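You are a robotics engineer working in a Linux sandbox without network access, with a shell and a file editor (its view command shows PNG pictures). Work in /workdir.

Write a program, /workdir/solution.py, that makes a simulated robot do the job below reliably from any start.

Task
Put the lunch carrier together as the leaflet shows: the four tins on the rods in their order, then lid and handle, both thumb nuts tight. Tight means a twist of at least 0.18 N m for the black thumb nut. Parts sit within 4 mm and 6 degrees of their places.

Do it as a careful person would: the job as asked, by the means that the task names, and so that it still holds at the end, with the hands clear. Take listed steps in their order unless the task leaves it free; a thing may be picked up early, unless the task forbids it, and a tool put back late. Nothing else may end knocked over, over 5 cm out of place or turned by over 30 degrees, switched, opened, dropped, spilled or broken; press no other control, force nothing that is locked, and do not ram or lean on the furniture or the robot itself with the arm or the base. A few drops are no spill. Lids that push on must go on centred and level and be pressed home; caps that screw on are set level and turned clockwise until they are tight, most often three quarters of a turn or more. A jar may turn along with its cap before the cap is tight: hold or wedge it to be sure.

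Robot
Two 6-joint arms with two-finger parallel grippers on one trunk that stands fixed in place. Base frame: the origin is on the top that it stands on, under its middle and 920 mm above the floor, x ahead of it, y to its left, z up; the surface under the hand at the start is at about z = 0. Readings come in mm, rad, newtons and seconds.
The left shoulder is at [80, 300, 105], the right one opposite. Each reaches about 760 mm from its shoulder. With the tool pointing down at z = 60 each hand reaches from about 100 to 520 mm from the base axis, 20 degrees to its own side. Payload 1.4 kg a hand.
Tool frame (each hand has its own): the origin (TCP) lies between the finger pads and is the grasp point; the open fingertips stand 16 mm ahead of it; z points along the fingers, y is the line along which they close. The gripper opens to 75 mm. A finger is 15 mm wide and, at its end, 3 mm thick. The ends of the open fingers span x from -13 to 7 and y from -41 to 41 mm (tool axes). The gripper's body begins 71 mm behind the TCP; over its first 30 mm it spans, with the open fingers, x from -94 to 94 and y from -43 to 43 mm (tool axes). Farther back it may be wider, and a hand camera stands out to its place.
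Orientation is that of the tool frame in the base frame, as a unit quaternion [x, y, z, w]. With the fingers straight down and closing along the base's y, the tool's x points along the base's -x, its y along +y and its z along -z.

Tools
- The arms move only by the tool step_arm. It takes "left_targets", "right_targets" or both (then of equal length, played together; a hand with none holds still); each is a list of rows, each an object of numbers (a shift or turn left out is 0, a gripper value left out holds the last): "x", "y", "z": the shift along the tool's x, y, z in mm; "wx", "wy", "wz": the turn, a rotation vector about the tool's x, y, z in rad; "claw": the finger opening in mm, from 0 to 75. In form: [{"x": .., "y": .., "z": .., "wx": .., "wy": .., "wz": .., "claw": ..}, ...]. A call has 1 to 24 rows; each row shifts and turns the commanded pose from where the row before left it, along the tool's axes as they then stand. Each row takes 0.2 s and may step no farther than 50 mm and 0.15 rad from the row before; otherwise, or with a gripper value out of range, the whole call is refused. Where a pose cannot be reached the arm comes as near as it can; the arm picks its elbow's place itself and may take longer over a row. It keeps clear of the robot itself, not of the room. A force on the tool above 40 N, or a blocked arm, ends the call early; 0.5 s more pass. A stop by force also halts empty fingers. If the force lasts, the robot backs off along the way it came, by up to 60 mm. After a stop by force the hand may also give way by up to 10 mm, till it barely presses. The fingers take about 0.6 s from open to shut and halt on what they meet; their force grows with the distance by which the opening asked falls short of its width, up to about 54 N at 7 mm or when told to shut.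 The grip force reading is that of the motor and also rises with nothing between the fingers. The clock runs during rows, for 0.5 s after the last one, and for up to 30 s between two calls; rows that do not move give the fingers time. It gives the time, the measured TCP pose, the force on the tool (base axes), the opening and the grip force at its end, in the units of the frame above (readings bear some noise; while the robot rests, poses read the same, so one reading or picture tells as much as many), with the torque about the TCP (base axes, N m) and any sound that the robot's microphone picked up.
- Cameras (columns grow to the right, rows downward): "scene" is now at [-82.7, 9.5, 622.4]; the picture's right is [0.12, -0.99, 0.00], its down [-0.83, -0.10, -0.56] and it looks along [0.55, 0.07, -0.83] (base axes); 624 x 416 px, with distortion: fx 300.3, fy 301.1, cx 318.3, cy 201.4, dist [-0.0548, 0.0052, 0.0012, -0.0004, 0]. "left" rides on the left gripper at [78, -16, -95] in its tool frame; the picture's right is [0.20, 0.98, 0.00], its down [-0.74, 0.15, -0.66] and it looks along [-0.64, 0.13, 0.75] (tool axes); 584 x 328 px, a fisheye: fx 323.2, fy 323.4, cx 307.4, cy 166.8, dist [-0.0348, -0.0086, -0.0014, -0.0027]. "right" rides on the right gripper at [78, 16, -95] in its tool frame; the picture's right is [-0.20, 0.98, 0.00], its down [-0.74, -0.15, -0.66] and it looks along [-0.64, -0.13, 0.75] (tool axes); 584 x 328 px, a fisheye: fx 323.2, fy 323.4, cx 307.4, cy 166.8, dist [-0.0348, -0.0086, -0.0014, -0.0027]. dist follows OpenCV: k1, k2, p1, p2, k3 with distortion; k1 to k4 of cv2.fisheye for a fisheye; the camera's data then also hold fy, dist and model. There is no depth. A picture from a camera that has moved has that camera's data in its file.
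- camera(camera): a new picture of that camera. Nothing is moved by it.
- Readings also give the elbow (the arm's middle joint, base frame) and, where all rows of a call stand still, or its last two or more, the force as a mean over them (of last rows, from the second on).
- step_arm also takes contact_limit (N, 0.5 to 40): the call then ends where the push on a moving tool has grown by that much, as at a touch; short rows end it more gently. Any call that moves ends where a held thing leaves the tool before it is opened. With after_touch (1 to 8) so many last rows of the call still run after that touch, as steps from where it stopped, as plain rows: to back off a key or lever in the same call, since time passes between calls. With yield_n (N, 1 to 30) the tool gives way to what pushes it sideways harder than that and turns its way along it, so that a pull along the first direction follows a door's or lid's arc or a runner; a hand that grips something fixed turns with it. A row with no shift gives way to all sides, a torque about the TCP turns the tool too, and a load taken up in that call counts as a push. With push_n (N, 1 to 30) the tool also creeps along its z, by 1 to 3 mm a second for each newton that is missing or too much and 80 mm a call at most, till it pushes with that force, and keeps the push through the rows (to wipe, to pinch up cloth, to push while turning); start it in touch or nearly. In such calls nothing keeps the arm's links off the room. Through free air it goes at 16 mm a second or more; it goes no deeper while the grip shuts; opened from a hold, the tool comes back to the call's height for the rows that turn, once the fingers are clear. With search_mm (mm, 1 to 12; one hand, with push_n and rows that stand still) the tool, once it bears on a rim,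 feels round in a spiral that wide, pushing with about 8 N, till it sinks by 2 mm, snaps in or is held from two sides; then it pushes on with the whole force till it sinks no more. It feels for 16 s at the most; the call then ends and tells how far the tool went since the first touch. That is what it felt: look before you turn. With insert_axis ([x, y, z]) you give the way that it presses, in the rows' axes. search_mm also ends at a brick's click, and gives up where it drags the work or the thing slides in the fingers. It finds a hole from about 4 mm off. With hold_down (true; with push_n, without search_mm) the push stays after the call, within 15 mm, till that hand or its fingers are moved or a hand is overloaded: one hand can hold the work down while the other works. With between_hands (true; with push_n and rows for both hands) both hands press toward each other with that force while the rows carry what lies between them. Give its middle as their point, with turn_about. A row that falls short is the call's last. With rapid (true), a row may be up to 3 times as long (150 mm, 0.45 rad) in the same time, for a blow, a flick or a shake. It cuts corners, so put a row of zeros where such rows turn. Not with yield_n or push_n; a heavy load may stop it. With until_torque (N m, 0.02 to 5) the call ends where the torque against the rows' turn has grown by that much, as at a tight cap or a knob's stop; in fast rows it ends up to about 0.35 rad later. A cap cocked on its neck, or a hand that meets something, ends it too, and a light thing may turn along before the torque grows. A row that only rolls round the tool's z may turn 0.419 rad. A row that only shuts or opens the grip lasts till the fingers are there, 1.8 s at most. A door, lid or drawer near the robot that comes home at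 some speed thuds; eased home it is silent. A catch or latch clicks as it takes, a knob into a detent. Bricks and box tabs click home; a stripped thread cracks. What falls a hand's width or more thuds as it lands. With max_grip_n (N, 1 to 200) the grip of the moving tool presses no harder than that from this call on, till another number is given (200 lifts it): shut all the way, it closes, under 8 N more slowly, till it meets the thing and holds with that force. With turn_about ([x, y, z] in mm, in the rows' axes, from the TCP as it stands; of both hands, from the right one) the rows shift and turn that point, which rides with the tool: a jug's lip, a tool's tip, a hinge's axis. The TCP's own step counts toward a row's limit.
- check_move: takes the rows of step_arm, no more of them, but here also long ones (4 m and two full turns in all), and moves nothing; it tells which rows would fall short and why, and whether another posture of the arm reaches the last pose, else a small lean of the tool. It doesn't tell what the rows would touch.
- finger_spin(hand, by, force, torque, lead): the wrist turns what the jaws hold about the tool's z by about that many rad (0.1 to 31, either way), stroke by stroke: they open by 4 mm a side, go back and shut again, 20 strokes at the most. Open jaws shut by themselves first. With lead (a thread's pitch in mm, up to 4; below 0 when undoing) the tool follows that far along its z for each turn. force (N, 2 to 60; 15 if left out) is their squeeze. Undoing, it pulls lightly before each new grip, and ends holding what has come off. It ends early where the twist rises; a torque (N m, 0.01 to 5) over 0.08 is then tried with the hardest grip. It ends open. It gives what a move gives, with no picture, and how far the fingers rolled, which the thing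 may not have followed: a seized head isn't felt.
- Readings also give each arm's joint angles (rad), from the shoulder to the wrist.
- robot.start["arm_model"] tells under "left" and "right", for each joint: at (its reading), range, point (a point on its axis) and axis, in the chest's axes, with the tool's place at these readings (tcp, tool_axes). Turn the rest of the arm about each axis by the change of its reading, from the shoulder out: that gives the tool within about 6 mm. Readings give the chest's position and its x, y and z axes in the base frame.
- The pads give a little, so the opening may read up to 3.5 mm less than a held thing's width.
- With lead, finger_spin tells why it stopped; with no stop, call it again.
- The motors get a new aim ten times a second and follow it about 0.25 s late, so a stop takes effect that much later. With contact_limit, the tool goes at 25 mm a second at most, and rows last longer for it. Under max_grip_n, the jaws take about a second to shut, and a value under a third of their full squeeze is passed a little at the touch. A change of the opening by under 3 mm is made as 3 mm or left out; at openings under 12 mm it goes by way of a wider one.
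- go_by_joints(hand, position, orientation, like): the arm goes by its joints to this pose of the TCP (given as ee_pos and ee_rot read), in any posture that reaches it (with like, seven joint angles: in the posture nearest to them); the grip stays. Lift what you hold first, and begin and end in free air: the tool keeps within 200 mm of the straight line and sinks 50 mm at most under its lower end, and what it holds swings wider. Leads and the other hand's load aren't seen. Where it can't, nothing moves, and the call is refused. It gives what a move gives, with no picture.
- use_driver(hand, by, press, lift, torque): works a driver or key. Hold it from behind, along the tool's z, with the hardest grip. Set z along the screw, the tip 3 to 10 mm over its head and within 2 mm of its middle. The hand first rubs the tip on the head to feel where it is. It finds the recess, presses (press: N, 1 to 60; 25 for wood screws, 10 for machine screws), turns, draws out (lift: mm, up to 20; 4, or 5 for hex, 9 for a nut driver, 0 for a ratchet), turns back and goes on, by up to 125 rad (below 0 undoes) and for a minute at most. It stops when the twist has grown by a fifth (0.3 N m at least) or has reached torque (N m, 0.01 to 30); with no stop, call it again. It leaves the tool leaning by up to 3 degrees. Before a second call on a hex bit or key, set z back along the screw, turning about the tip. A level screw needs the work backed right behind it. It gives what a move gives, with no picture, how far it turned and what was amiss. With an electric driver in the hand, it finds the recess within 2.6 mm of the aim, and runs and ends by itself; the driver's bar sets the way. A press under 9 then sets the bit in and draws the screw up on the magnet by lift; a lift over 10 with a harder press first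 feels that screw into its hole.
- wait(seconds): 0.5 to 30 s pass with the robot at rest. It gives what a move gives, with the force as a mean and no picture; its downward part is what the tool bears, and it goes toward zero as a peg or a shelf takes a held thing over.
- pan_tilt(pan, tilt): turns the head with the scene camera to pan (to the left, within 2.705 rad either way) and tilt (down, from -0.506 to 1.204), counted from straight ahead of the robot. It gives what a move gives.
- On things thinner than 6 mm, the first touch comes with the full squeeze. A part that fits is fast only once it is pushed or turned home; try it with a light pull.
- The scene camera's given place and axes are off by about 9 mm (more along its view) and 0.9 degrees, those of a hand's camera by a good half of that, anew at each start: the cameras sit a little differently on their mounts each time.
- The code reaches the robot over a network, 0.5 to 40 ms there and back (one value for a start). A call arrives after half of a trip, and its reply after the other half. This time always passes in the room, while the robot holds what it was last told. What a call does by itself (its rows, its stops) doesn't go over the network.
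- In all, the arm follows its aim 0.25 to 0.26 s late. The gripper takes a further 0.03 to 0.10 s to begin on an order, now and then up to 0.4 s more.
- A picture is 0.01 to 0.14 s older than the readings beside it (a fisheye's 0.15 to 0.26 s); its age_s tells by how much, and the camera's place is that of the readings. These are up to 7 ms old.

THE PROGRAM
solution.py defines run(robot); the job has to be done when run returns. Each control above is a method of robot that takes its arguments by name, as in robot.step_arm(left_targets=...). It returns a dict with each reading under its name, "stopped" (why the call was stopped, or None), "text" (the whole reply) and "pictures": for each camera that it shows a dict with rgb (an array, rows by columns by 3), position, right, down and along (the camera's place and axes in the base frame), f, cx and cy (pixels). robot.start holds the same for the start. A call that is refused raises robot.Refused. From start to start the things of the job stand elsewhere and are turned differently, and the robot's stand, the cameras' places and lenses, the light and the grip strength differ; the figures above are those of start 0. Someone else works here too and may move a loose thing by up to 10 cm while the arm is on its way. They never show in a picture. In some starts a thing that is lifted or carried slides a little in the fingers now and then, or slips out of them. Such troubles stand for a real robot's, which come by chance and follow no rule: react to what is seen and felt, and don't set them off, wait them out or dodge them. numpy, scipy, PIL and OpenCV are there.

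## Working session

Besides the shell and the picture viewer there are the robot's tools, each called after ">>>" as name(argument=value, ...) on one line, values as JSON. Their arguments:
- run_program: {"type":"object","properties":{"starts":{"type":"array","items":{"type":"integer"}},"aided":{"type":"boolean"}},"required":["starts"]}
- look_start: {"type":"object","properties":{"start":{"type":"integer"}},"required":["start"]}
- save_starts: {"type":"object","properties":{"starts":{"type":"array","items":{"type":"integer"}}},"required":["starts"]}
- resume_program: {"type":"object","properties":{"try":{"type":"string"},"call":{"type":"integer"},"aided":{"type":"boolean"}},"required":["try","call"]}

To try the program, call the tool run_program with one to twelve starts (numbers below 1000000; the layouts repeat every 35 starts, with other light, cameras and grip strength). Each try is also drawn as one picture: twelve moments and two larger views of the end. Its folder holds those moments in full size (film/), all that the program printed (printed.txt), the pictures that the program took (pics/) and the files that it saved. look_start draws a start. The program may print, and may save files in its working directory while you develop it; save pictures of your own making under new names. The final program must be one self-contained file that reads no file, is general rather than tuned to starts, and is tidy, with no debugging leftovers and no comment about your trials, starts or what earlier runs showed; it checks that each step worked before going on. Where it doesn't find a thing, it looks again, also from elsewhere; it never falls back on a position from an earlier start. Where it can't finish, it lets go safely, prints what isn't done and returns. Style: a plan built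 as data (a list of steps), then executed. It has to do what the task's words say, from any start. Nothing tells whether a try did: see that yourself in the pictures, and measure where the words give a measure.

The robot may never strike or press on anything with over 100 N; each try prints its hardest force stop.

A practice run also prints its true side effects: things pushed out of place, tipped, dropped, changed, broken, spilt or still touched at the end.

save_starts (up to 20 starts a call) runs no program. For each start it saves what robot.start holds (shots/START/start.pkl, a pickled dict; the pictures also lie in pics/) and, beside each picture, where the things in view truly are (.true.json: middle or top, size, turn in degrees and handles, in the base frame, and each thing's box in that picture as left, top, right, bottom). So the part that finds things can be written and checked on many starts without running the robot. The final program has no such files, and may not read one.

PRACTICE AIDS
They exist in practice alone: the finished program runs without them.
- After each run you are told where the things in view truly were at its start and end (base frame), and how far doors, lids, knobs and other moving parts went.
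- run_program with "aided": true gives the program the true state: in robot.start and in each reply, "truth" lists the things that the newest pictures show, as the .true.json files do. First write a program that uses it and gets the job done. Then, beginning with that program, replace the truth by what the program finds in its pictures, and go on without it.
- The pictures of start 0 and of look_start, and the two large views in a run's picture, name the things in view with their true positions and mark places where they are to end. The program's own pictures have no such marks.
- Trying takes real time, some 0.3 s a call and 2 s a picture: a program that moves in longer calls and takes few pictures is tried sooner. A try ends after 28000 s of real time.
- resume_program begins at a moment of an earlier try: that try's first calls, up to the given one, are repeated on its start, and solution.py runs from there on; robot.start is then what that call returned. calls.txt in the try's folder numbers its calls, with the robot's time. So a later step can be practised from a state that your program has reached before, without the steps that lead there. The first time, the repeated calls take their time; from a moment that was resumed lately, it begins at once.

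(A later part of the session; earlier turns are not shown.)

View /workdir/dev/sheet0.png

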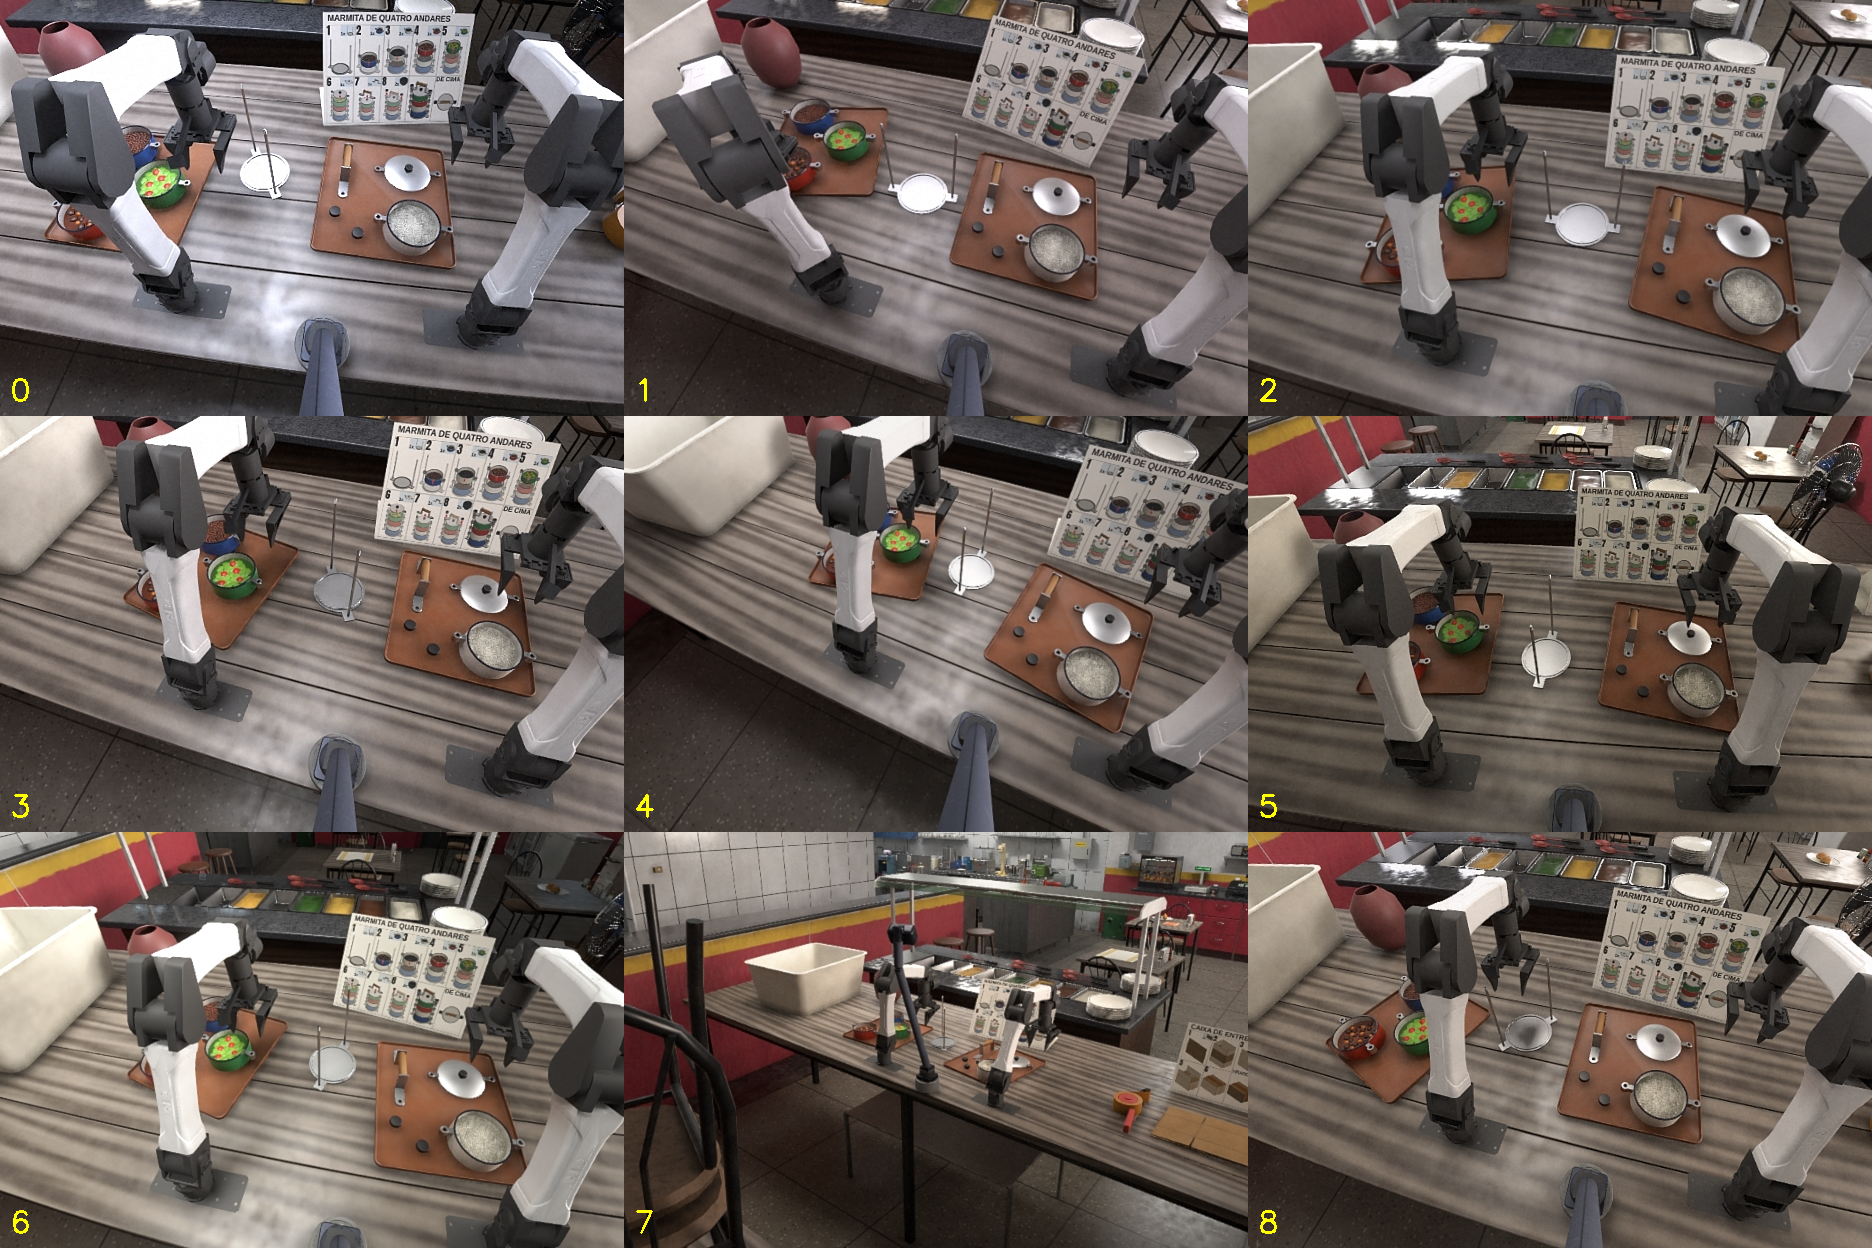

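View /workdir/dev/leaf.png

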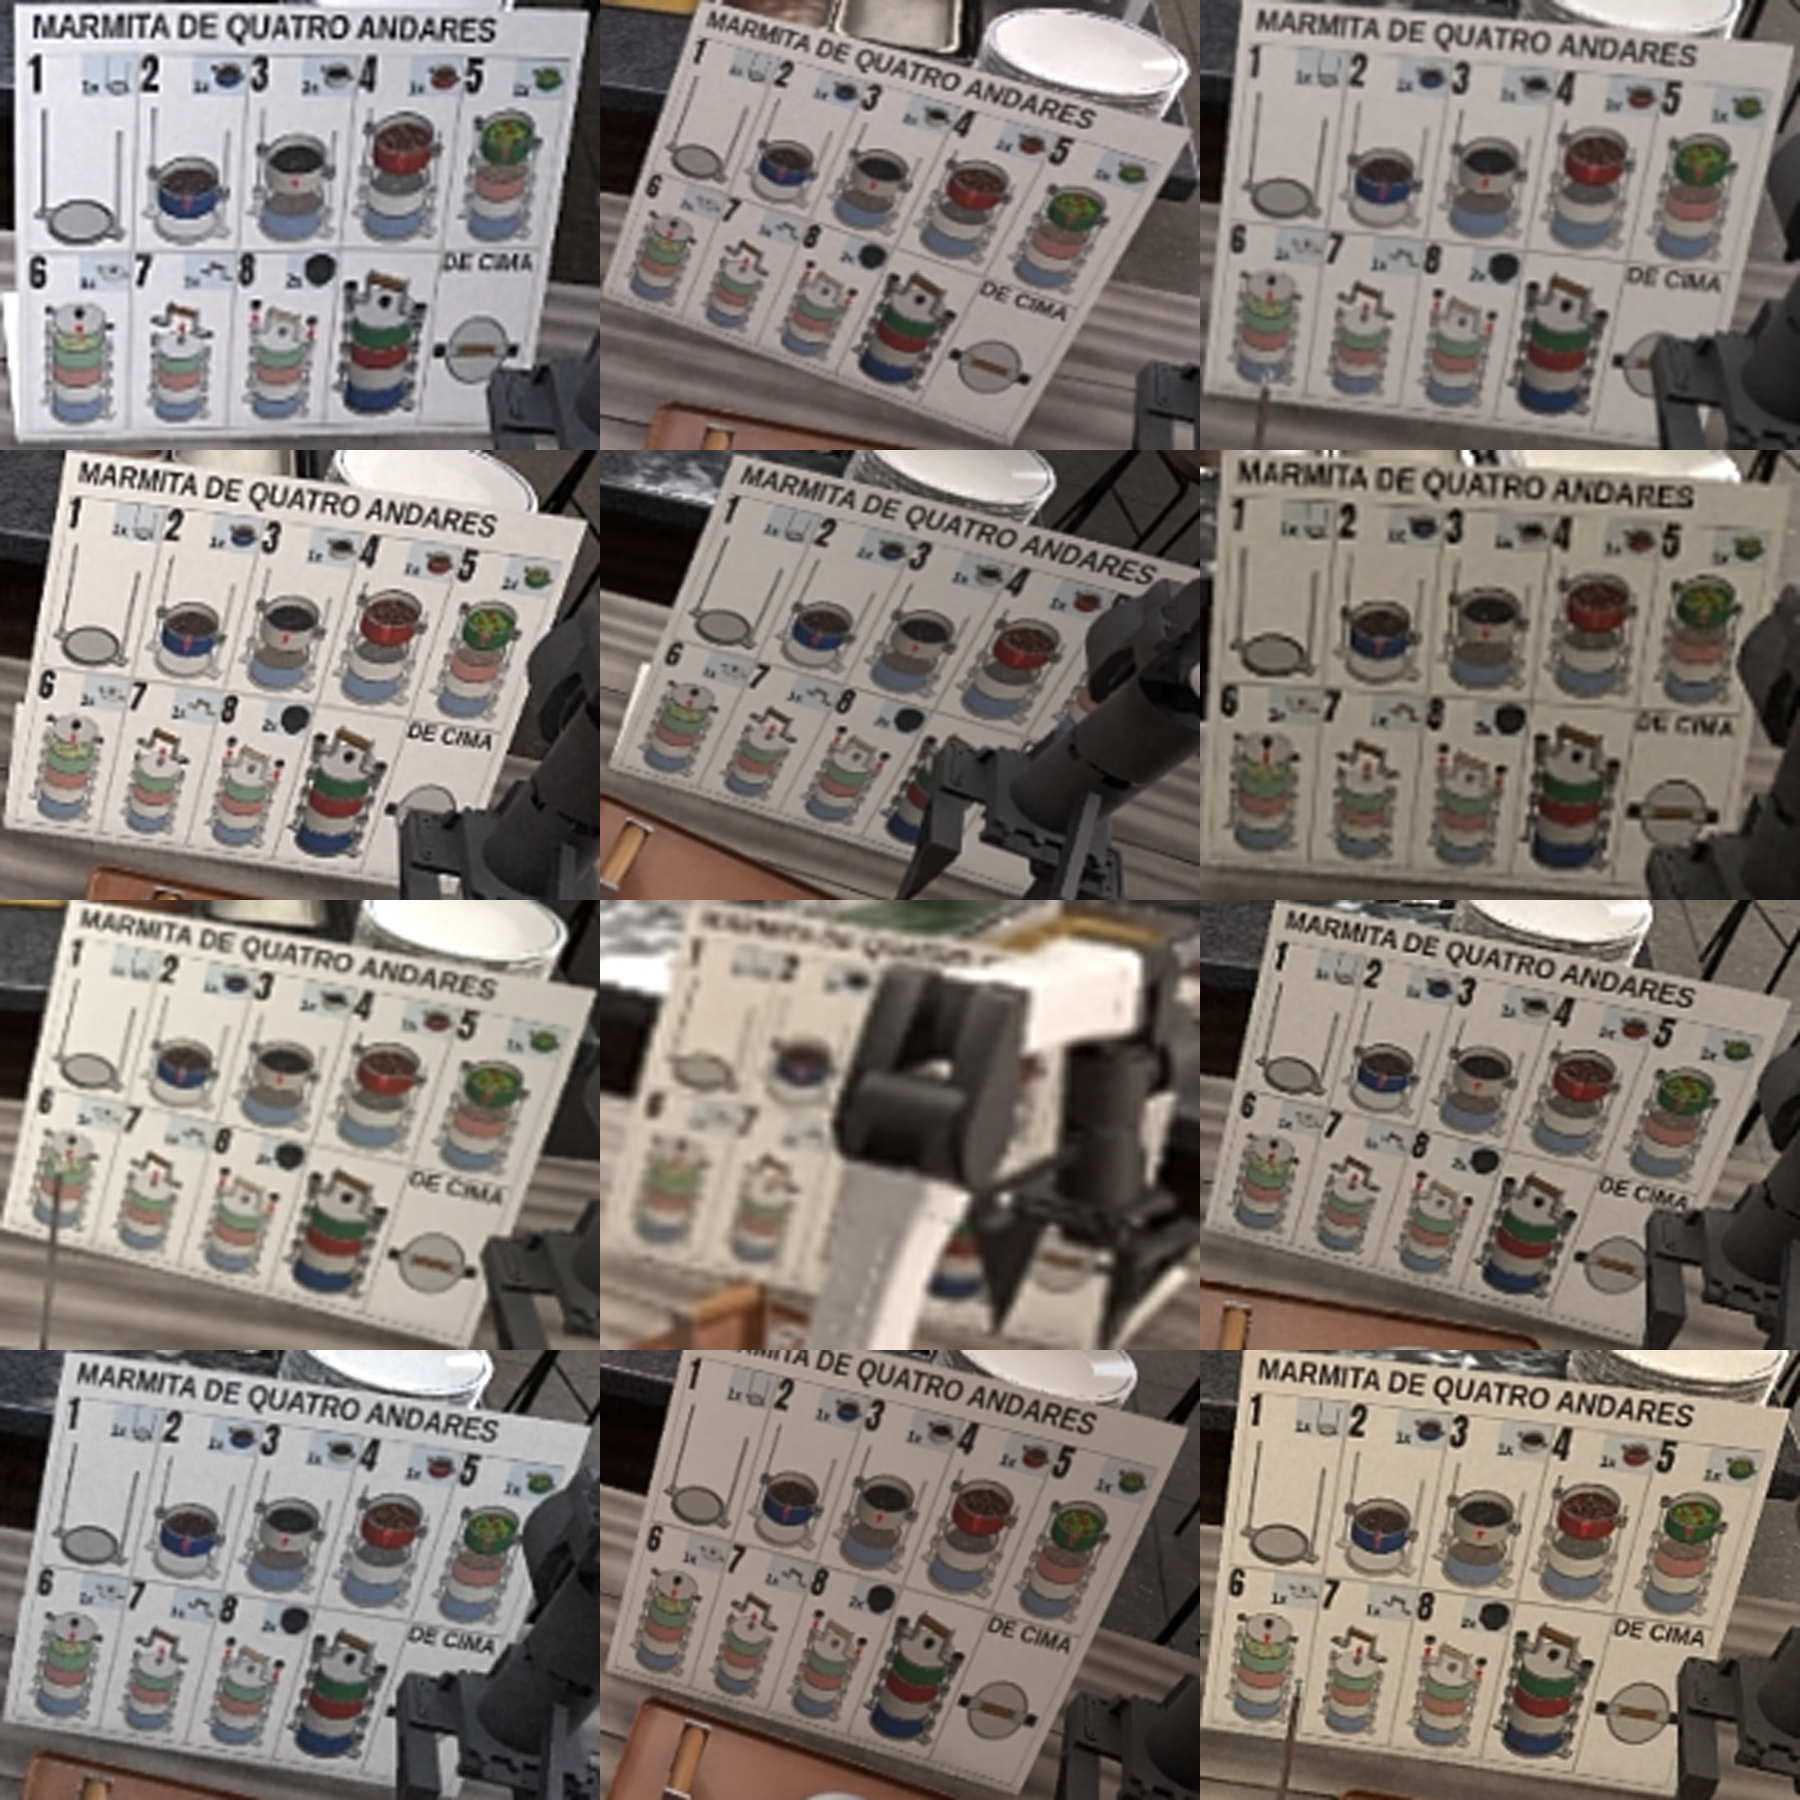

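View /workdir/dev/sheet2.png

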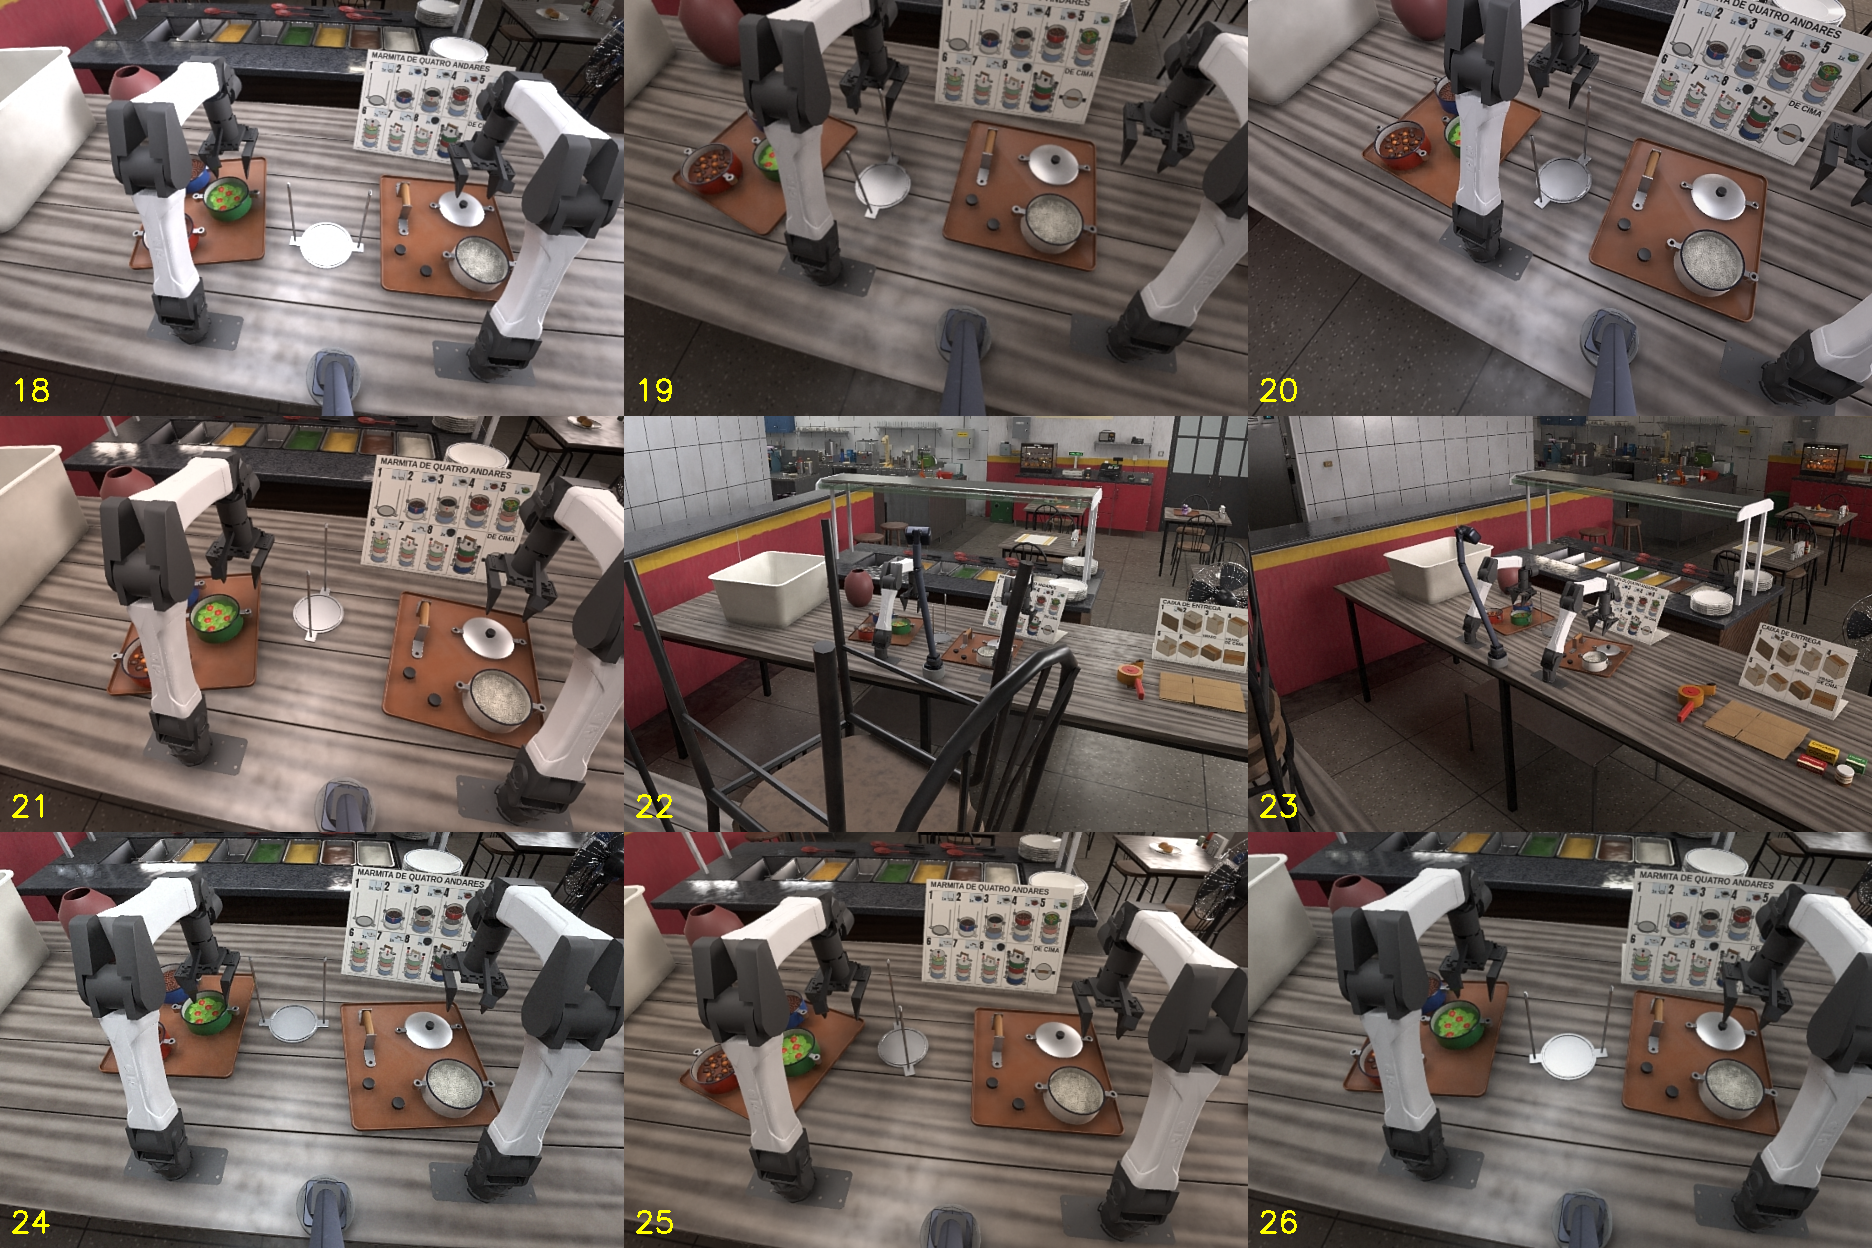

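```bash
cd /workdir; python3 -c "
import pickle, numpy as np
for s in range(40):
    d=pickle.load(open(f'shots/{s}/start.pkl','rb'))
    p=d['pictures']['scene']; l=d['pictures']['left']; r=d['pictures']['right']
    print(s,p['position'],p['along'],p['f'],p['rgb'].shape,p['model'],l['f'],l['cx'],l['cy'],l['rgb'].shape,l['model'],r['f'], d['chest position'])
"
```

```text
0 [-82.7   9.5 622.4] [ 0.5512  0.0673 -0.8317] 300.3 (416, 624, 3) radial 323.2 307.4 166.8 (328, 584, 3) fisheye 323.2 [0.0, -0.0, 105.0]
1 [-83.2  22.5 624.8] [ 0.5569  0.1636 -0.8143] 300.6 (416, 624, 3) radial 323.2 307.4 166.8 (328, 584, 3) fisheye 323.2 [-0.0, 0.1, 105.1]
2 [-75.5  17.5 632.9] [ 0.6431  0.1327 -0.7542] 316.0 (416, 624, 3) radial 323.2 307.4 166.8 (328, 584, 3) fisheye 323.2 [-0.0, -0.1, 105.2]
3 [-85.1  20.5 622.2] [ 0.5332  0.146  -0.8333] 301.1 (416, 624, 3) radial 323.2 307.4 166.8 (328, 584, 3) fisheye 323.2 [-0.0, 0.1, 105.2]
4 [-91.   29.7 619.5] [ 0.4808  0.2069 -0.8521] 277.2 (416, 624, 3) radial 323.2 307.4 166.8 (328, 584, 3) fisheye 323.2 [0.1, 0.0, 105.1]
5 [-72.4   4.7 634.9] [ 0.6732  0.0365 -0.7386] 282.6 (416, 624, 3) radial 323.2 307.4 166.8 (328, 584, 3) fisheye 323.2 [0.1, -0.0, 105.0]
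6 [-72.6  16.1 636.7] [ 0.6777  0.1251 -0.7246] 275.3 (416, 624, 3) radial 323.2 307.4 166.8 (328, 584, 3) fisheye 323.2 [0.1, -0.0, 105.0]
7 [-1558.8 -1256.1  1090.4] [ 0.7404  0.5579 -0.375 ] 535.0 (416, 624, 3) radial 323.2 307.4 166.8 (328, 584, 3) fisheye 323.2 [-0.1, 0.0, 104.9]
8 [-79.6  20.2 628.2] [ 0.5955  0.1494 -0.7893] 276.4 (416, 624, 3) radial 323.2 307.4 166.8 (328, 584, 3) fisheye 323.2 [-0.0, -0.0, 105.1]
9 [-83.6  18.9 623.3] [ 0.5483  0.1356 -0.8252] 303.9 (416, 624, 3) radial 323.2 307.4 166.8 (328, 584, 3) fisheye 323.2 [-0.1, -0.0, 105.1]
10 [-89.7  28.5 620.3] [ 0.4933  0.2001 -0.8465] 323.8 (416, 624, 3) radial 323.2 307.4 166.8 (328, 584, 3) fisheye 323.2 [0.1, 0.0, 105.0]
11 [-81.4  15.  624.8] [ 0.5701  0.109  -0.8143] 346.1 (416, 624, 3) radial 323.2 307.4 166.8 (328, 584, 3) fisheye 323.2 [-0.0, 0.0, 105.0]
12 [-69.5   8.8 640. ] [ 0.711   0.0688 -0.6998] 283.6 (416, 624, 3) radial 323.2 307.4 166.8 (328, 584, 3) fisheye 323.2 [0.0, 0.0, 105.0]
13 [-85.3  17.1 621.1] [ 0.5273  0.121  -0.841 ] 298.9 (416, 624, 3) radial 323.2 307.4 166.8 (328, 584, 3) fisheye 323.2 [0.2, 0.1, 104.9]
14 [-76.2  15.  631.3] [ 0.6329  0.1134 -0.7659] 338.5 (416, 624, 3) radial 323.2 307.4 166.8 (328, 584, 3) fisheye 323.2 [-0.2, -0.0, 104.8]
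15 [-76.2  15.6 631.4] [ 0.6326  0.1175 -0.7655] 342.2 (416, 624, 3) radial 323.2 307.4 166.8 (328, 584, 3) fisheye 323.2 [0.1, -0.1, 105.0]
16 [-70.1   5.9 638.5] [ 0.7014  0.0462 -0.7112] 291.7 (416, 624, 3) radial 323.2 307.4 166.8 (328, 584, 3) fisheye 323.2 [-0.0, -0.2, 104.9]
17 [-79.3  17.7 627.9] [ 0.5975  0.1312 -0.7911] 312.5 (416, 624, 3) radial 323.2 307.4 166.8 (328, 584, 3) fisheye 323.2 [-0.0, -0.1, 105.0]
18 [-76.5   9.2 629.8] [ 0.6245  0.0691 -0.7779] 292.1 (416, 624, 3) radial 323.2 307.4 166.8 (328, 584, 3) fisheye 323.2 [-0.0, 0.1, 104.9]
19 [-88.7  17.3 617.8] [ 0.4892  0.1185 -0.8641] 313.8 (416, 624, 3) radial 323.2 307.4 166.8 (328, 584, 3) fisheye 323.2 [-0.0, 0.1, 105.1]
20 [-93.3  31.3 618.1] [ 0.4591  0.2154 -0.8619] 313.1 (416, 624, 3) radial 323.2 307.4 166.8 (328, 584, 3) fisheye 323.2 [0.1, 0.1, 104.8]
21 [-77.6  15.8 629.6] [ 0.6158  0.1181 -0.779 ] 307.6 (416, 624, 3) radial 323.2 307.4 166.8 (328, 584, 3) fisheye 323.2 [0.0, -0.2, 105.1]
22 [-1989.4  -837.   1166.6] [ 0.8617  0.3377 -0.3788] 535.0 (416, 624, 3) radial 323.2 307.4 166.8 (328, 584, 3) fisheye 323.2 [-0.1, -0.2, 105.1]
23 [-1443.3 -1856.7  1240.5] [ 0.6578  0.6403 -0.3967] 535.0 (416, 624, 3) radial 323.2 307.4 166.8 (328, 584, 3) fisheye 323.2 [0.1, -0.1, 104.9]
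24 [-77.2   6.5 628.5] [ 0.615   0.0478 -0.7871] 303.1 (416, 624, 3) radial 323.2 307.4 166.8 (328, 584, 3) fisheye 323.2 [-0.0, -0.0, 104.9]
25 [-74.6   9.5 632.2] [ 0.6466  0.0721 -0.7594] 309.3 (416, 624, 3) radial 323.2 307.4 166.8 (328, 584, 3) fisheye 323.2 [0.1, 0.1, 104.8]
26 [-77.8  11.  628.4] [ 0.6103  0.0811 -0.788 ] 314.3 (416, 624, 3) radial 323.2 307.4 166.8 (328, 584, 3) fisheye 323.2 [-0.0, -0.0, 105.0]
27 [-70.5  11.6 638.8] [ 0.6996  0.091  -0.7087] 312.3 (416, 624, 3) radial 323.2 307.4 166.8 (328, 584, 3) fisheye 323.2 [-0.2, -0.1, 105.2]
28 [-81.9  26.  627.6] [ 0.5772  0.1921 -0.7937] 279.3 (416, 624, 3) radial 323.2 307.4 166.8 (328, 584, 3) fisheye 323.2 [-0.1, 0.2, 105.2]
29 [-85.2  15.  616.6] [ 0.5085  0.1019 -0.855 ] 278.6 (416, 624, 3) radial 323.2 307.4 166.8 (328, 584, 3) fisheye 323.2 [0.1, -0.2, 104.9]
30 [-77.2  12.8 629.3] [ 0.6173  0.0957 -0.7809] 320.7 (416, 624, 3) radial 323.2 307.4 166.8 (328, 584, 3) fisheye 323.2 [0.1, 0.1, 104.9]
31 [-86.4  24.3 622. ] [ 0.5235  0.1728 -0.8343] 309.3 (416, 624, 3) radial 323.2 307.4 166.8 (328, 584, 3) fisheye 323.2 [-0.1, -0.1, 105.0]
32 [-70.8   7.  637.4] [ 0.6926  0.055  -0.7192] 337.0 (416, 624, 3) radial 323.2 307.4 166.8 (328, 584, 3) fisheye 323.2 [-0.2, -0.0, 105.0]
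33 [-71.4  15.2 638.3] [ 0.6911  0.118  -0.713 ] 299.8 (416, 624, 3) radial 323.2 307.4 166.8 (328, 584, 3) fisheye 323.2 [-0.1, 0.1, 105.2]
34 [-83.8  20.1 623.5] [ 0.5474  0.1444 -0.8243] 333.5 (416, 624, 3) radial 323.2 307.4 166.8 (328, 584, 3) fisheye 323.2 [-0.1, 0.1, 105.0]
35 [-69.9  14.5 640.5] [ 0.7097  0.1142 -0.6952] 316.1 (416, 624, 3) radial 323.2 307.4 166.8 (328, 584, 3) fisheye 323.2 [-0.0, -0.0, 104.9]
36 [-73.3  14.1 635. ] [ 0.6664  0.1086 -0.7376] 350.1 (416, 624, 3) radial 323.2 307.4 166.8 (328, 584, 3) fisheye 323.2 [0.0, 0.1, 105.1]
37 [-73.4  20.  636.7] [ 0.6716  0.1549 -0.7246] 277.0 (416, 624, 3) radial 323.2 307.4 166.8 (328, 584, 3) fisheye 323.2 [-0.2, -0.1, 105.1]
38 [-75.1  17.7 633.4] [ 0.6472  0.1343 -0.7504] 278.2 (416, 624, 3) radial 323.2 307.4 166.8 (328, 584, 3) fisheye 323.2 [0.1, 0.1, 104.9]
39 [-79.7   8.3 625.5] [ 0.5847  0.0604 -0.809 ] 278.7 (416, 624, 3) radial 323.2 307.4 166.8 (328, 584, 3) fisheye 323.2 [-0.2, 0.0, 105.1]
```

```bash
cd /workdir; cat > dev/kin0.py <<'E'
import pickle, numpy as np
from scipy.spatial.transform import Rotation as Rot
np.set_printoptions(precision=3,suppress=True)
def fk_all(m,q):
    R=np.eye(3); t=np.zeros(3); out=[]
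    for i in range(7):
        a=np.array(m['axis'][i]); p=np.array(m['point'][i])
        out.append((R@p+t,R@a))
        if np.linalg.norm(a)<.5: continue
        Ri=Rot.from_rotvec(a/np.linalg.norm(a)*(q[i]-m['at'][i])).as_matrix()
        t=R@(p-Ri@p)+t; R=R@Ri
    return out,R@np.array(m['tcp'])+t,R@np.array(m['tool_axes']).T
for s in (0,1,5,9):
    d=pickle.load(open(f'shots/{s}/start.pkl','rb'))
    for h in ('left','right'):
        m=d['arm_model'][h]
        o,p,R=fk_all(m,[0,0,0,np.pi/2,np.pi/2,np.pi/2,0])
        print(s,h,p,R.ravel())
        if s==0:
            for x in o: print('   ',x)
        o,p,R=fk_all(m,d[h+'_joint angles']); print('   chk',p+[0,0,105]-d[h+'_ee_pos'])
E
python3 dev/kin0.py
```

```text
0 left [281.008 300.007  83.697] [-1. -0. -0.  0.  1.  0.  0.  0. -1.]
    (array([ 60. , 300. , -40.9]), array([ 0.,  0., -1.]))
    (array([ 80.   , 300.019,   0.   ]), array([-0.,  1.,  0.]))
    (array([ 80.   , 300.019,   0.   ]), array([0., 0., 0.]))
    (array([ 79.998, 299.928, 264.056]), array([-0.,  1., -0.]))
    (array([324.99 , 300.024, 323.967]), array([-0.,  1., -0.]))
    (array([364.512, 299.961, 250.055]), array([ 1.,  0., -0.]))
    (array([325.034, 299.988, 214.763]), array([ 0., -0.,  1.]))
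   chk [0.147 0.417 0.003]
0 right [ 280.995 -299.99    83.793] [-1.  0.  0.  0.  1. -0. -0. -0. -1.]
    (array([  60. , -300. ,  -40.9]), array([0., 0., 1.]))
    (array([  80.   , -299.977,    0.   ]), array([0., 1., 0.]))
    (array([  80.   , -299.977,    0.   ]), array([0., 0., 0.]))
    (array([  79.943, -299.998,  264.021]), array([0., 1., 0.]))
    (array([ 325.009, -299.961,  324.041]), array([0., 1., 0.]))
    (array([ 364.49 , -300.015,  250.108]), array([-1.,  0., -0.]))
    (array([ 324.993, -300.012,  214.737]), array([ 0., -0., -1.]))
   chk [ 0.073 -0.529  0.16 ]
1 left [280.923 299.932  83.714] [-1. -0. -0. -0.  1. -0.  0. -0. -1.]
   chk [ 0.149  0.107 -0.073]
1 right [ 281.002 -299.988   83.754] [-1.  0. -0.  0.  1.  0.  0.  0. -1.]
   chk [-0.216 -0.31  -0.466]
5 left [280.946 299.981  83.67 ] [-1. -0. -0. -0.  1. -0. -0. -0. -1.]
   chk [-0.242  0.44  -0.562]
5 right [ 280.947 -299.959   83.69 ] [-1. -0. -0. -0.  1.  0.  0. -0. -1.]
   chk [ 0.18  -0.389  0.193]
9 left [280.96  299.953  83.699] [-1.  0.  0.  0.  1. -0. -0. -0. -1.]
   chk [0.246 0.237 0.321]
9 right [ 280.927 -300.028   83.714] [-1. -0. -0. -0.  1.  0.  0. -0. -1.]
   chk [-0.091  0.354 -0.209]
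```

```bash
cd /workdir; cat > dev/kin.py <<'E'
import numpy as np, math
from scipy.spatial.transform import Rotation as Rot
BASE={'left':np.array([60.,300.]),'right':np.array([60.,-300.])}
L1,L2,A2=264.,math.hypot(245,60),math.atan2(60,245)
LO=np.array([-2.583,-1.536,0.035,-1.536,0.035,-2.059]); HI=np.array([3.019,2.059,3.054,1.536,3.107,2.059])
def ik(hand,p,R):
    """joint angles (6) or None; left mirrored"""
    W=p-R@np.array([44.,0,166.4])
    d=W[:2]-BASE[hand]; az=math.atan2(d[1],d[0]); r=math.hypot(*d)
    er=np.array([math.cos(az),math.sin(az),0]); el=np.array([-math.sin(az),math.cos(az),0])
    z=R[:,2]; lat=math.asin(np.clip(z@el,-1,1)); th=math.atan2(z@er,-z[2])
    u=r-73.9*math.sin(th)-20; v=W[2]+73.9*math.cos(th)-105
    D=math.hypot(u,v)
    if D>L1+L2 or D<40: return None
    q2=math.atan2(u,v)-math.acos((L1*L1+D*D-L2*L2)/(2*L1*D))
    q4=math.pi-math.acos((L1*L1+L2*L2-D*D)/(2*L1*L2))+A2
    q5=math.pi-th-q2-q4
    x0=-(er*math.cos(th)+np.array([0,0,math.sin(th)])); y0=np.cross(z,x0)
    roll=math.atan2(R[:,0]@y0,R[:,0]@x0)
    s=1 if hand=='right' else -1
    return np.array([s*az,q2,q4,q5,math.pi/2-s*lat,s*roll])
def margin(hand,p,R):
    q=ik(hand,p,R)
    if q is None: return -1
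    lo=LO.copy(); lo[2]=A2
    return float(min((q-lo).min(),(HI-q).min()))
def tool(az,tilt,roll=0.):
    """fingers lean by tilt towards azimuth az; roll about tool z"""
    return (Rot.from_euler('z',az)*Rot.from_euler('y',math.pi-tilt)*Rot.from_euler('z',roll)).as_matrix()
if __name__=='__main__':
    import pickle
    np.set_printoptions(precision=3,suppress=True)
    for s in (0,1):
        d=pickle.load(open(f'shots/{s}/start.pkl','rb'))
        for h in ('left','right'):
            print(ik(h,np.array(d[h+'_ee_pos']),Rot.from_quat(d[h+'_ee_rot']).as_matrix()),d[h+'_joint angles'])
    import kin0
    for h in ('left','right'):
        m=d['arm_model'][h]; q=[.3,.2,0,1.4,1.,1.2,.7]
        o,p,R=kin0.fk_all(m,q); print(ik(h,p+[0,0,105],R))
    for roll in (0,90,115):
      print('roll',roll)
      for z in (20,50,100,150,200,220,240,260,300):
        row=[]
        for r in range(150,760,50):
            ok=[t for t in range(-40,91) if margin('left',np.array([60+r,300,z]),tool(0,math.radians(t),math.radians(roll)))>0.04]
            row.append(f'{ok[0]:3d}..{ok[-1]:2d}' if ok else '   -   ')
        print(z,'\t',' '.join(row))
    print('\t',' '.join(f'{r:7d}' for r in range(150,760,50)))
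E
PYTHONPATH=dev python3 dev/kin.py | grep -v -e array -e chk -e '^[0-9] '
```

```text
[0.007 0.072 1.732 1.332 1.565 0.015] [0.005, 0.07, 0.0, 1.733, 1.33, 1.564, 0.014]
[0.004 0.431 1.275 1.426 1.563 0.014] [0.003, 0.433, 0.0, 1.272, 1.428, 1.564, 0.014]
[-0.888  0.055  1.76   1.338  1.578 -0.878] [-0.888, 0.056, 0.0, 1.759, 1.337, 1.578, -0.876]
[0.004 0.432 1.27  1.439 1.563 0.014] [0.003, 0.433, 0.0, 1.271, 1.44, 1.562, 0.014]
[0.3 0.2 1.4 1.  1.2 0.7]
[0.3 0.2 1.4 1.  1.2 0.7]
roll 0
20 	 -40..49 -40..53 -35..57 -27..65 -19..79 -11..81  -2..85   8..88  20..90  31..90  43..90  55..90  72..90
50 	 -40..52 -36..62 -29..64 -22..70 -14..84  -7..85   1..88  11..90  22..90  33..90  45..90  57..90  74..90
100 	 -25..58 -21..70 -17..76 -12..79  -6..90   0..90   7..90  16..90  27..90  38..90  49..90  61..90  77..90
150 	  -3..65  -5..76  -4..88  -2..90   3..90   8..90  14..90  23..90  33..90  43..90  53..90  65..90  81..90
200 	  15..74  10..84   8..90   9..90  12..90  16..90  22..90  30..90  39..90  49..90  59..90  71..90  87..90
220 	  21..75  15..88  13..90  14..90  16..90  20..90  25..90  33..90  42..90  52..90  62..90  73..90  90..90
240 	  27..75  21..90  18..90  18..90  20..90  23..90  29..90  36..90  45..90  55..90  64..90  76..90    -   
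260 	  32..75  26..90  23..90  22..90  24..90  27..90  32..90  40..90  49..90  57..90  67..90  79..90    -   
300 	  41..75  35..90  32..90  31..90  32..90  35..90  40..90  47..90  55..90  64..90  73..90  85..90    -   
roll 90
20 	 -40..90 -40..43 -35..48 -29..57 -22..72 -16..75  -8..79   0..84  10..90  21..90  33..90  46..90  64..90
50 	 -39..90 -34..52 -29..54 -23..61 -18..76 -12..79  -5..83   2..87  12..90  23..90  35..90  48..90  65..90
100 	 -18..90 -19..68 -17..66 -14..71 -10..85  -5..86   1..89   8..90  17..90  28..90  39..90  52..90  68..90
150 	   2..63  -3..75  -4..78  -3..81  -1..90   3..90   8..90  14..90  23..90  33..90  44..90  56..90  73..90
200 	  20..58  11..82   8..89   7..90   9..90  11..90  15..90  21..90  29..90  39..90  50..90  62..90  79..90
220 	  26..56  16..86  12..90  11..90  12..90  15..90  19..90  24..90  32..90  42..90  52..90  64..90  82..90
240 	  32..53  21..90  17..90  15..90  16..90  18..90  22..90  27..90  35..90  45..90  55..90  67..90  86..90
260 	  41..48  26..90  21..90  19..90  20..90  22..90  25..90  30..90  38..90  48..90  58..90  70..90  90..90
300 	    -     35..90  29..90  27..90  27..90  28..90  32..90  37..90  45..90  54..90  64..90  76..90    -   
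roll 115
20 	 -40..90 -40..39 -35..44 -29..52 -23..69 -17..72 -11..77  -3..82   5..88  17..90  28..90  42..90  60..90
50 	 -36..90 -32..48 -28..50 -24..57 -19..73 -13..76  -7..80  -1..85   8..90  19..90  30..90  43..90  61..90
100 	 -14..90 -17..63 -16..62 -14..66 -11..81  -6..84  -1..87   5..90  13..90  23..90  34..90  47..90  64..90
150 	   6..54  -1..70  -4..74  -4..76  -2..90   1..90   6..90  11..90  18..90  29..90  39..90  51..90  68..90
200 	  23..48  12..78   8..85   7..88   7..90  10..90  13..90  18..90  25..90  35..90  45..90  57..90  74..90
220 	  30..45  17..81  13..90  11..90  11..90  13..90  16..90  21..90  28..90  37..90  48..90  60..90  77..90
240 	    -     22..85  17..90  15..90  15..90  16..90  19..90  24..90  31..90  40..90  50..90  62..90  81..90
260 	    -     26..89  21..90  19..90  18..90  20..90  22..90  27..90  34..90  43..90  53..90  65..90  85..90
300 	    -     35..90  29..90  26..90  25..90  26..90  29..90  33..90  41..90  49..90  59..90  71..90    -   
	     150     200     250     300     350     400     450     500     550     600     650     700     750
```

```bash
cd /workdir; cat > dev/base0.py <<'E'
import math, pickle, time
import numpy as np
from scipy.spatial.transform import Rotation as Rot
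np.set_printoptions(precision=2,suppress=True,linewidth=200)
D=math.radians
def tool(az,tilt,roll=0.):
    return (Rot.from_euler('z',az)*Rot.from_euler('y',math.pi-tilt)*Rot.from_euler('z',roll)).as_matrix()
class Bot:
    def __init__(s,robot):
        s.r=robot; s.last=robot.start; s.cmd={}; s.log=[]
        for h in ('left','right'): s.cmd[h]=s.pose(h)
    def pose(s,h): return np.array(s.last[h+'_ee_pos'],float),Rot.from_quat(s.last[h+'_ee_rot']).as_matrix()
    def move(s,h,p,R=None,claw=None,step=40,turn=.12,still=0,**kw):
        p0,R0=s.cmd[h]; p=np.array(p,float); R=R0 if R is None else R
        w=Rot.from_matrix(R0.T@R).as_rotvec()
        n=max(1,math.ceil(np.linalg.norm(p-p0)/step),math.ceil(np.linalg.norm(w)/turn))
        rows=[]
        for i in range(n):
            Ri=R0@Rot.from_rotvec(w*i/n).as_matrix(); d=Ri.T@(p-p0)/n
            rows.append(dict(x=d[0],y=d[1],z=d[2],wx=w[0]/n,wy=w[1]/n,wz=w[2]/n))
        if claw is not None: rows[0]['claw']=claw
        rows+=[{'x':0}]*still
        rows=[{k:float(v) for k,v in r.items()} for r in rows]
        for i in range(0,len(rows),24):
            s.last=s.r.step_arm(**{h+'_targets':rows[i:i+24]},**kw)
        s.cmd[h]=(p,R)
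        pm,Rm=s.pose(h)
        print(h,'to',p,'err',pm-p,np.degrees(Rot.from_matrix(Rm@R.T).as_rotvec()),'F',s.last[h+'_force'],s.last['stopped'],'t',s.last['time_s'])
        return s.last
    def snap(s,cam,tag=''):
        r=s.r.camera(camera=cam)
        d=dict(r); d['pictures']={cam:dict(r['pictures'][cam])}; d['tag']=tag; d['cam']=cam; d['last']={k:v for k,v in s.last.items() if k!='pictures'}
        s.log.append(d); return r
    def save(s): pickle.dump(s.log,open('log.pkl','wb'))
E
cat dev/base0.py > solution.py; cat >> solution.py <<'E'
def run(robot):
    import os
    print(os.getcwd(), os.listdir('.'))
    b=Bot(robot)
    t=time.time()
    r=b.move('left',[308,297,170]); print(r['text']); print(r.keys(), list(r['pictures'].keys())); print(time.time()-t)
    b.move('left',[308,297,170]); b.move('left',[308,297,170])
    t=time.time(); r=b.snap('left'); print(r['text'], r.keys(), time.time()-t)
    b.move('left',[308,297,270],tool(0,D(30)))
    b.snap('left'); b.snap('scene')
    b.move('left',[350,230,290],tool(D(-15),D(35))); b.snap('left')
    b.move('left',[420,210,290],tool(D(-15),D(35))); b.snap('left')
    b.move('left',[420,400,290],tool(D(15),D(35))); b.snap('left')
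    b.move('left',[340,440,120],tool(D(25),D(0))); b.snap('left')
    b.move('left',[260,420,100],tool(D(25),D(0))); b.snap('left')
    b.move('left',[220,560,100],tool(D(55),D(0))); b.snap('left')
    b.move('left',[420,560,120],tool(D(35),D(15))); b.snap('left')
    b.move('left',[420,400,290],tool(D(15),D(35)))
    b.move('right',[440,-180,110],tool(D(15),D(5))); b.snap('right')
    b.move('right',[270,-170,100],tool(D(25),D(0))); b.snap('right')
    b.move('right',[270,-30,70],tool(D(45),D(0))); b.snap('right')
    b.move('right',[400,-30,130],tool(D(40),D(20))); b.snap('right')
    b.move('right',[540,-130,200],tool(D(10),D(45))); b.snap('right')
    b.move('right',[560,-150,200],tool(D(10),D(60))); b.snap('right')
    b.move('right',[350,-100,250],tool(D(40),D(40))); b.snap('right')
    b.move('right',[350,50,250],tool(D(60),D(45))); b.snap('right')
    b.move('right',[350,80,200],tool(D(60),D(45))); b.snap('right')
    b.move('left',[400,250,300],tool(D(-10),D(40))); b.snap('right'); b.snap('scene')
    print(robot.check_move(left_targets=[{'z':-200}])['text'])
    b.save()
E
```

```text
(no output)
```

>>> run_program(starts=[0], aided=true)

```text
start 0: the program ran to its end; ended at 30 s after 44 calls; force stops 0; side effects: none; picture: runs/004_start0/film.png
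truly, at the start (base frame, mm): lunch carrier frame middle [407.0, 195.0, 111.0], turned 31.0 degrees; blue bean tin middle [428.0, 570.0, 30.0], turned -90.0 degrees; white rice tin middle [268.0, -178.0, 30.0], turned -95.0 degrees; red stew tin middle [212.0, 576.0, 30.0], turned -94.0 degrees; green salad tin middle [316.0, 443.0, 30.0], turned -92.0 degrees; lunch carrier lid middle [448.0, -184.0, 20.0], turned -89.0 degrees; carrying handle middle [438.0, -18.0, 36.0], turned -2.0 degrees; black thumb nut middle [298.0, -1.0, 13.0], turned 88.0 degrees; black thumb nut middle [247.0, -57.0, 13.0], turned 88.0 degrees; carrier parts tray middle [370.0, -121.0, 7.0], turned -92.0 degrees; food tin tray middle [318.0, 508.0, 7.0], turned -92.0 degrees; leaflet middle [735.0, -133.0, 133.0], turned -80.0 degrees
truly, at the end (base frame, mm): lunch carrier frame middle [407.0, 195.0, 111.0], turned 31.0 degrees; blue bean tin middle [428.0, 570.0, 30.0], turned -90.0 degrees; white rice tin middle [268.0, -178.0, 30.0], turned -95.0 degrees; red stew tin middle [212.0, 576.0, 30.0], turned -94.0 degrees; green salad tin middle [316.0, 443.0, 30.0], turned -92.0 degrees; lunch carrier lid middle [448.0, -184.0, 20.0], turned -89.0 degrees; carrying handle middle [438.0, -18.0, 36.0], turned -2.0 degrees; black thumb nut middle [298.0, -1.0, 13.0], turned 88.0 degrees; black thumb nut middle [247.0, -57.0, 13.0], turned 88.0 degrees; carrier parts tray middle [370.0, -121.0, 7.0], turned -92.0 degrees; food tin tray middle [318.0, 508.0, 7.0], turned -92.0 degrees
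ool's z of", 'chest position', 'chest axes', 'head pan, tilt', 'truth', 'pictures']) []
0.7275359630584717
left to [308. 297. 170.] err [1.2 0.  0.1] [ 0.   -0.46  0.  ] F [-5.1, -1.5, -4.4] None t 1.7
left to [308. 297. 170.] err [1.3 0.  0.1] [ 0.   -0.46  0.  ] F [-5.1, -0.3, -3.2] None t 2.4
taken dict_keys(['stopped', 'text', 'taken', 'truth', 'pictures']) 0.9038712978363037
left to [308. 297. 270.] err [-3.9 -0.8 -2.6] [-0.55  1.18 -0.15] F [-0.3, -0.4, -2.7] None t 4.0
left to [350. 230. 290.] err [-3.2  1.9 -0.7] [-0.    0.65  0.76] F [-2.7, 1.6, -4.0] None t 5.1
left to [420. 210. 290.] err [-0.7  0.8  0.2] [-0.2  -0.2   0.24] F [-3.1, -0.7, -4.6] None t 6.1
left to [420. 400. 290.] err [-2.   0.  -0.4] [ 0.21 -0.05 -0.36] F [-4.4, -1.9, -5.8] None t 7.6
left to [340. 440. 120.] err [ 0.4 -2.5  2.6] [-0.26 -0.41  0.07] F [-0.5, -1.5, 2.5] None t 9.4
left to [260. 420. 100.] err [-2.4 -3.7  1.4] [-0.89  0.86  0.65] F [3.1, 1.3, 1.2] None t 10.6
left to [220. 560. 100.] err [-0.2  2.  -0.9] [ 0.78 -0.5  -0.74] F [-3.3, -4.6, -1.2] None t 12.1
left to [420. 560. 120.] err [3.4 1.4 0.5] [ 0.22 -0.85  0.11] F [-2.8, -3.0, -2.7] None t 13.9
left to [420. 400. 290.] err [5.5 0.6 0.5] [-0.24 -0.84 -0.53] F [0.8, 0.9, -1.5] None t 15.6
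right to [ 440. -180.  110.] err [-1.2  1.2  0.9] [0.07 0.38 0.65] F [-7.1, -2.0, -2.8] None t 17.0
right to [ 270. -170.  100.] err [-0.9 -1.5 -0.5] [-0.42  0.85  0.54] F [3.3, 2.2, 0.8] None t 18.6
right to [270. -30.  70.] err [ 1.1  0.1 -0.6] [ 0.47  0.07 -0.59] F [-4.7, -3.5, -1.0] None t 19.9
right to [400. -30. 130.] err [-1.3 -2.3 -1.1] [-0.63  0.35 -0.93] F [-5.8, -4.1, -2.5] None t 21.5
right to [ 540. -130.  200.] err [-4.5 -0.8 -3.4] [-0.77  1.18  0.9 ] F [-1.9, -1.0, -0.6] None t 23.2
right to [ 560. -150.  200.] err [ -5.7  -2.3 -10.3] [-0.41  2.87 -0.54] F [6.0, 3.0, 1.8] None t 24.4
right to [ 350. -100.  250.] err [7.1 3.3 1.7] [ 0.89 -1.05 -1.03] F [0.6, 0.0, -3.0] None t 26.2
right to [350.  50. 250.] err [-2.1 -3.8 -2.9] [-0.63  0.77 -1.03] F [-3.7, -4.3, -3.6] None t 27.5
right to [350.  80. 200.] err [-3.6 -3.2 -0.2] [-1.18  0.81  0.58] F [0.4, -0.5, 3.2] None t 28.5
left to [400. 250. 300.] err [-3.5  2.6 -2.2] [-0.43  0.88  0.66] F [4.6, -1.7, 4.9] None t 29.8
left hand would fall short: row 1 (row 1: joint 4 at its end (1 is at the shoulder); short by 127.0 mm and 0.0 rad; no clear posture reaches the last pose from here; it does with the tool turned by [-0.087, -0.524, 0.0] rad about the base axes)
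```

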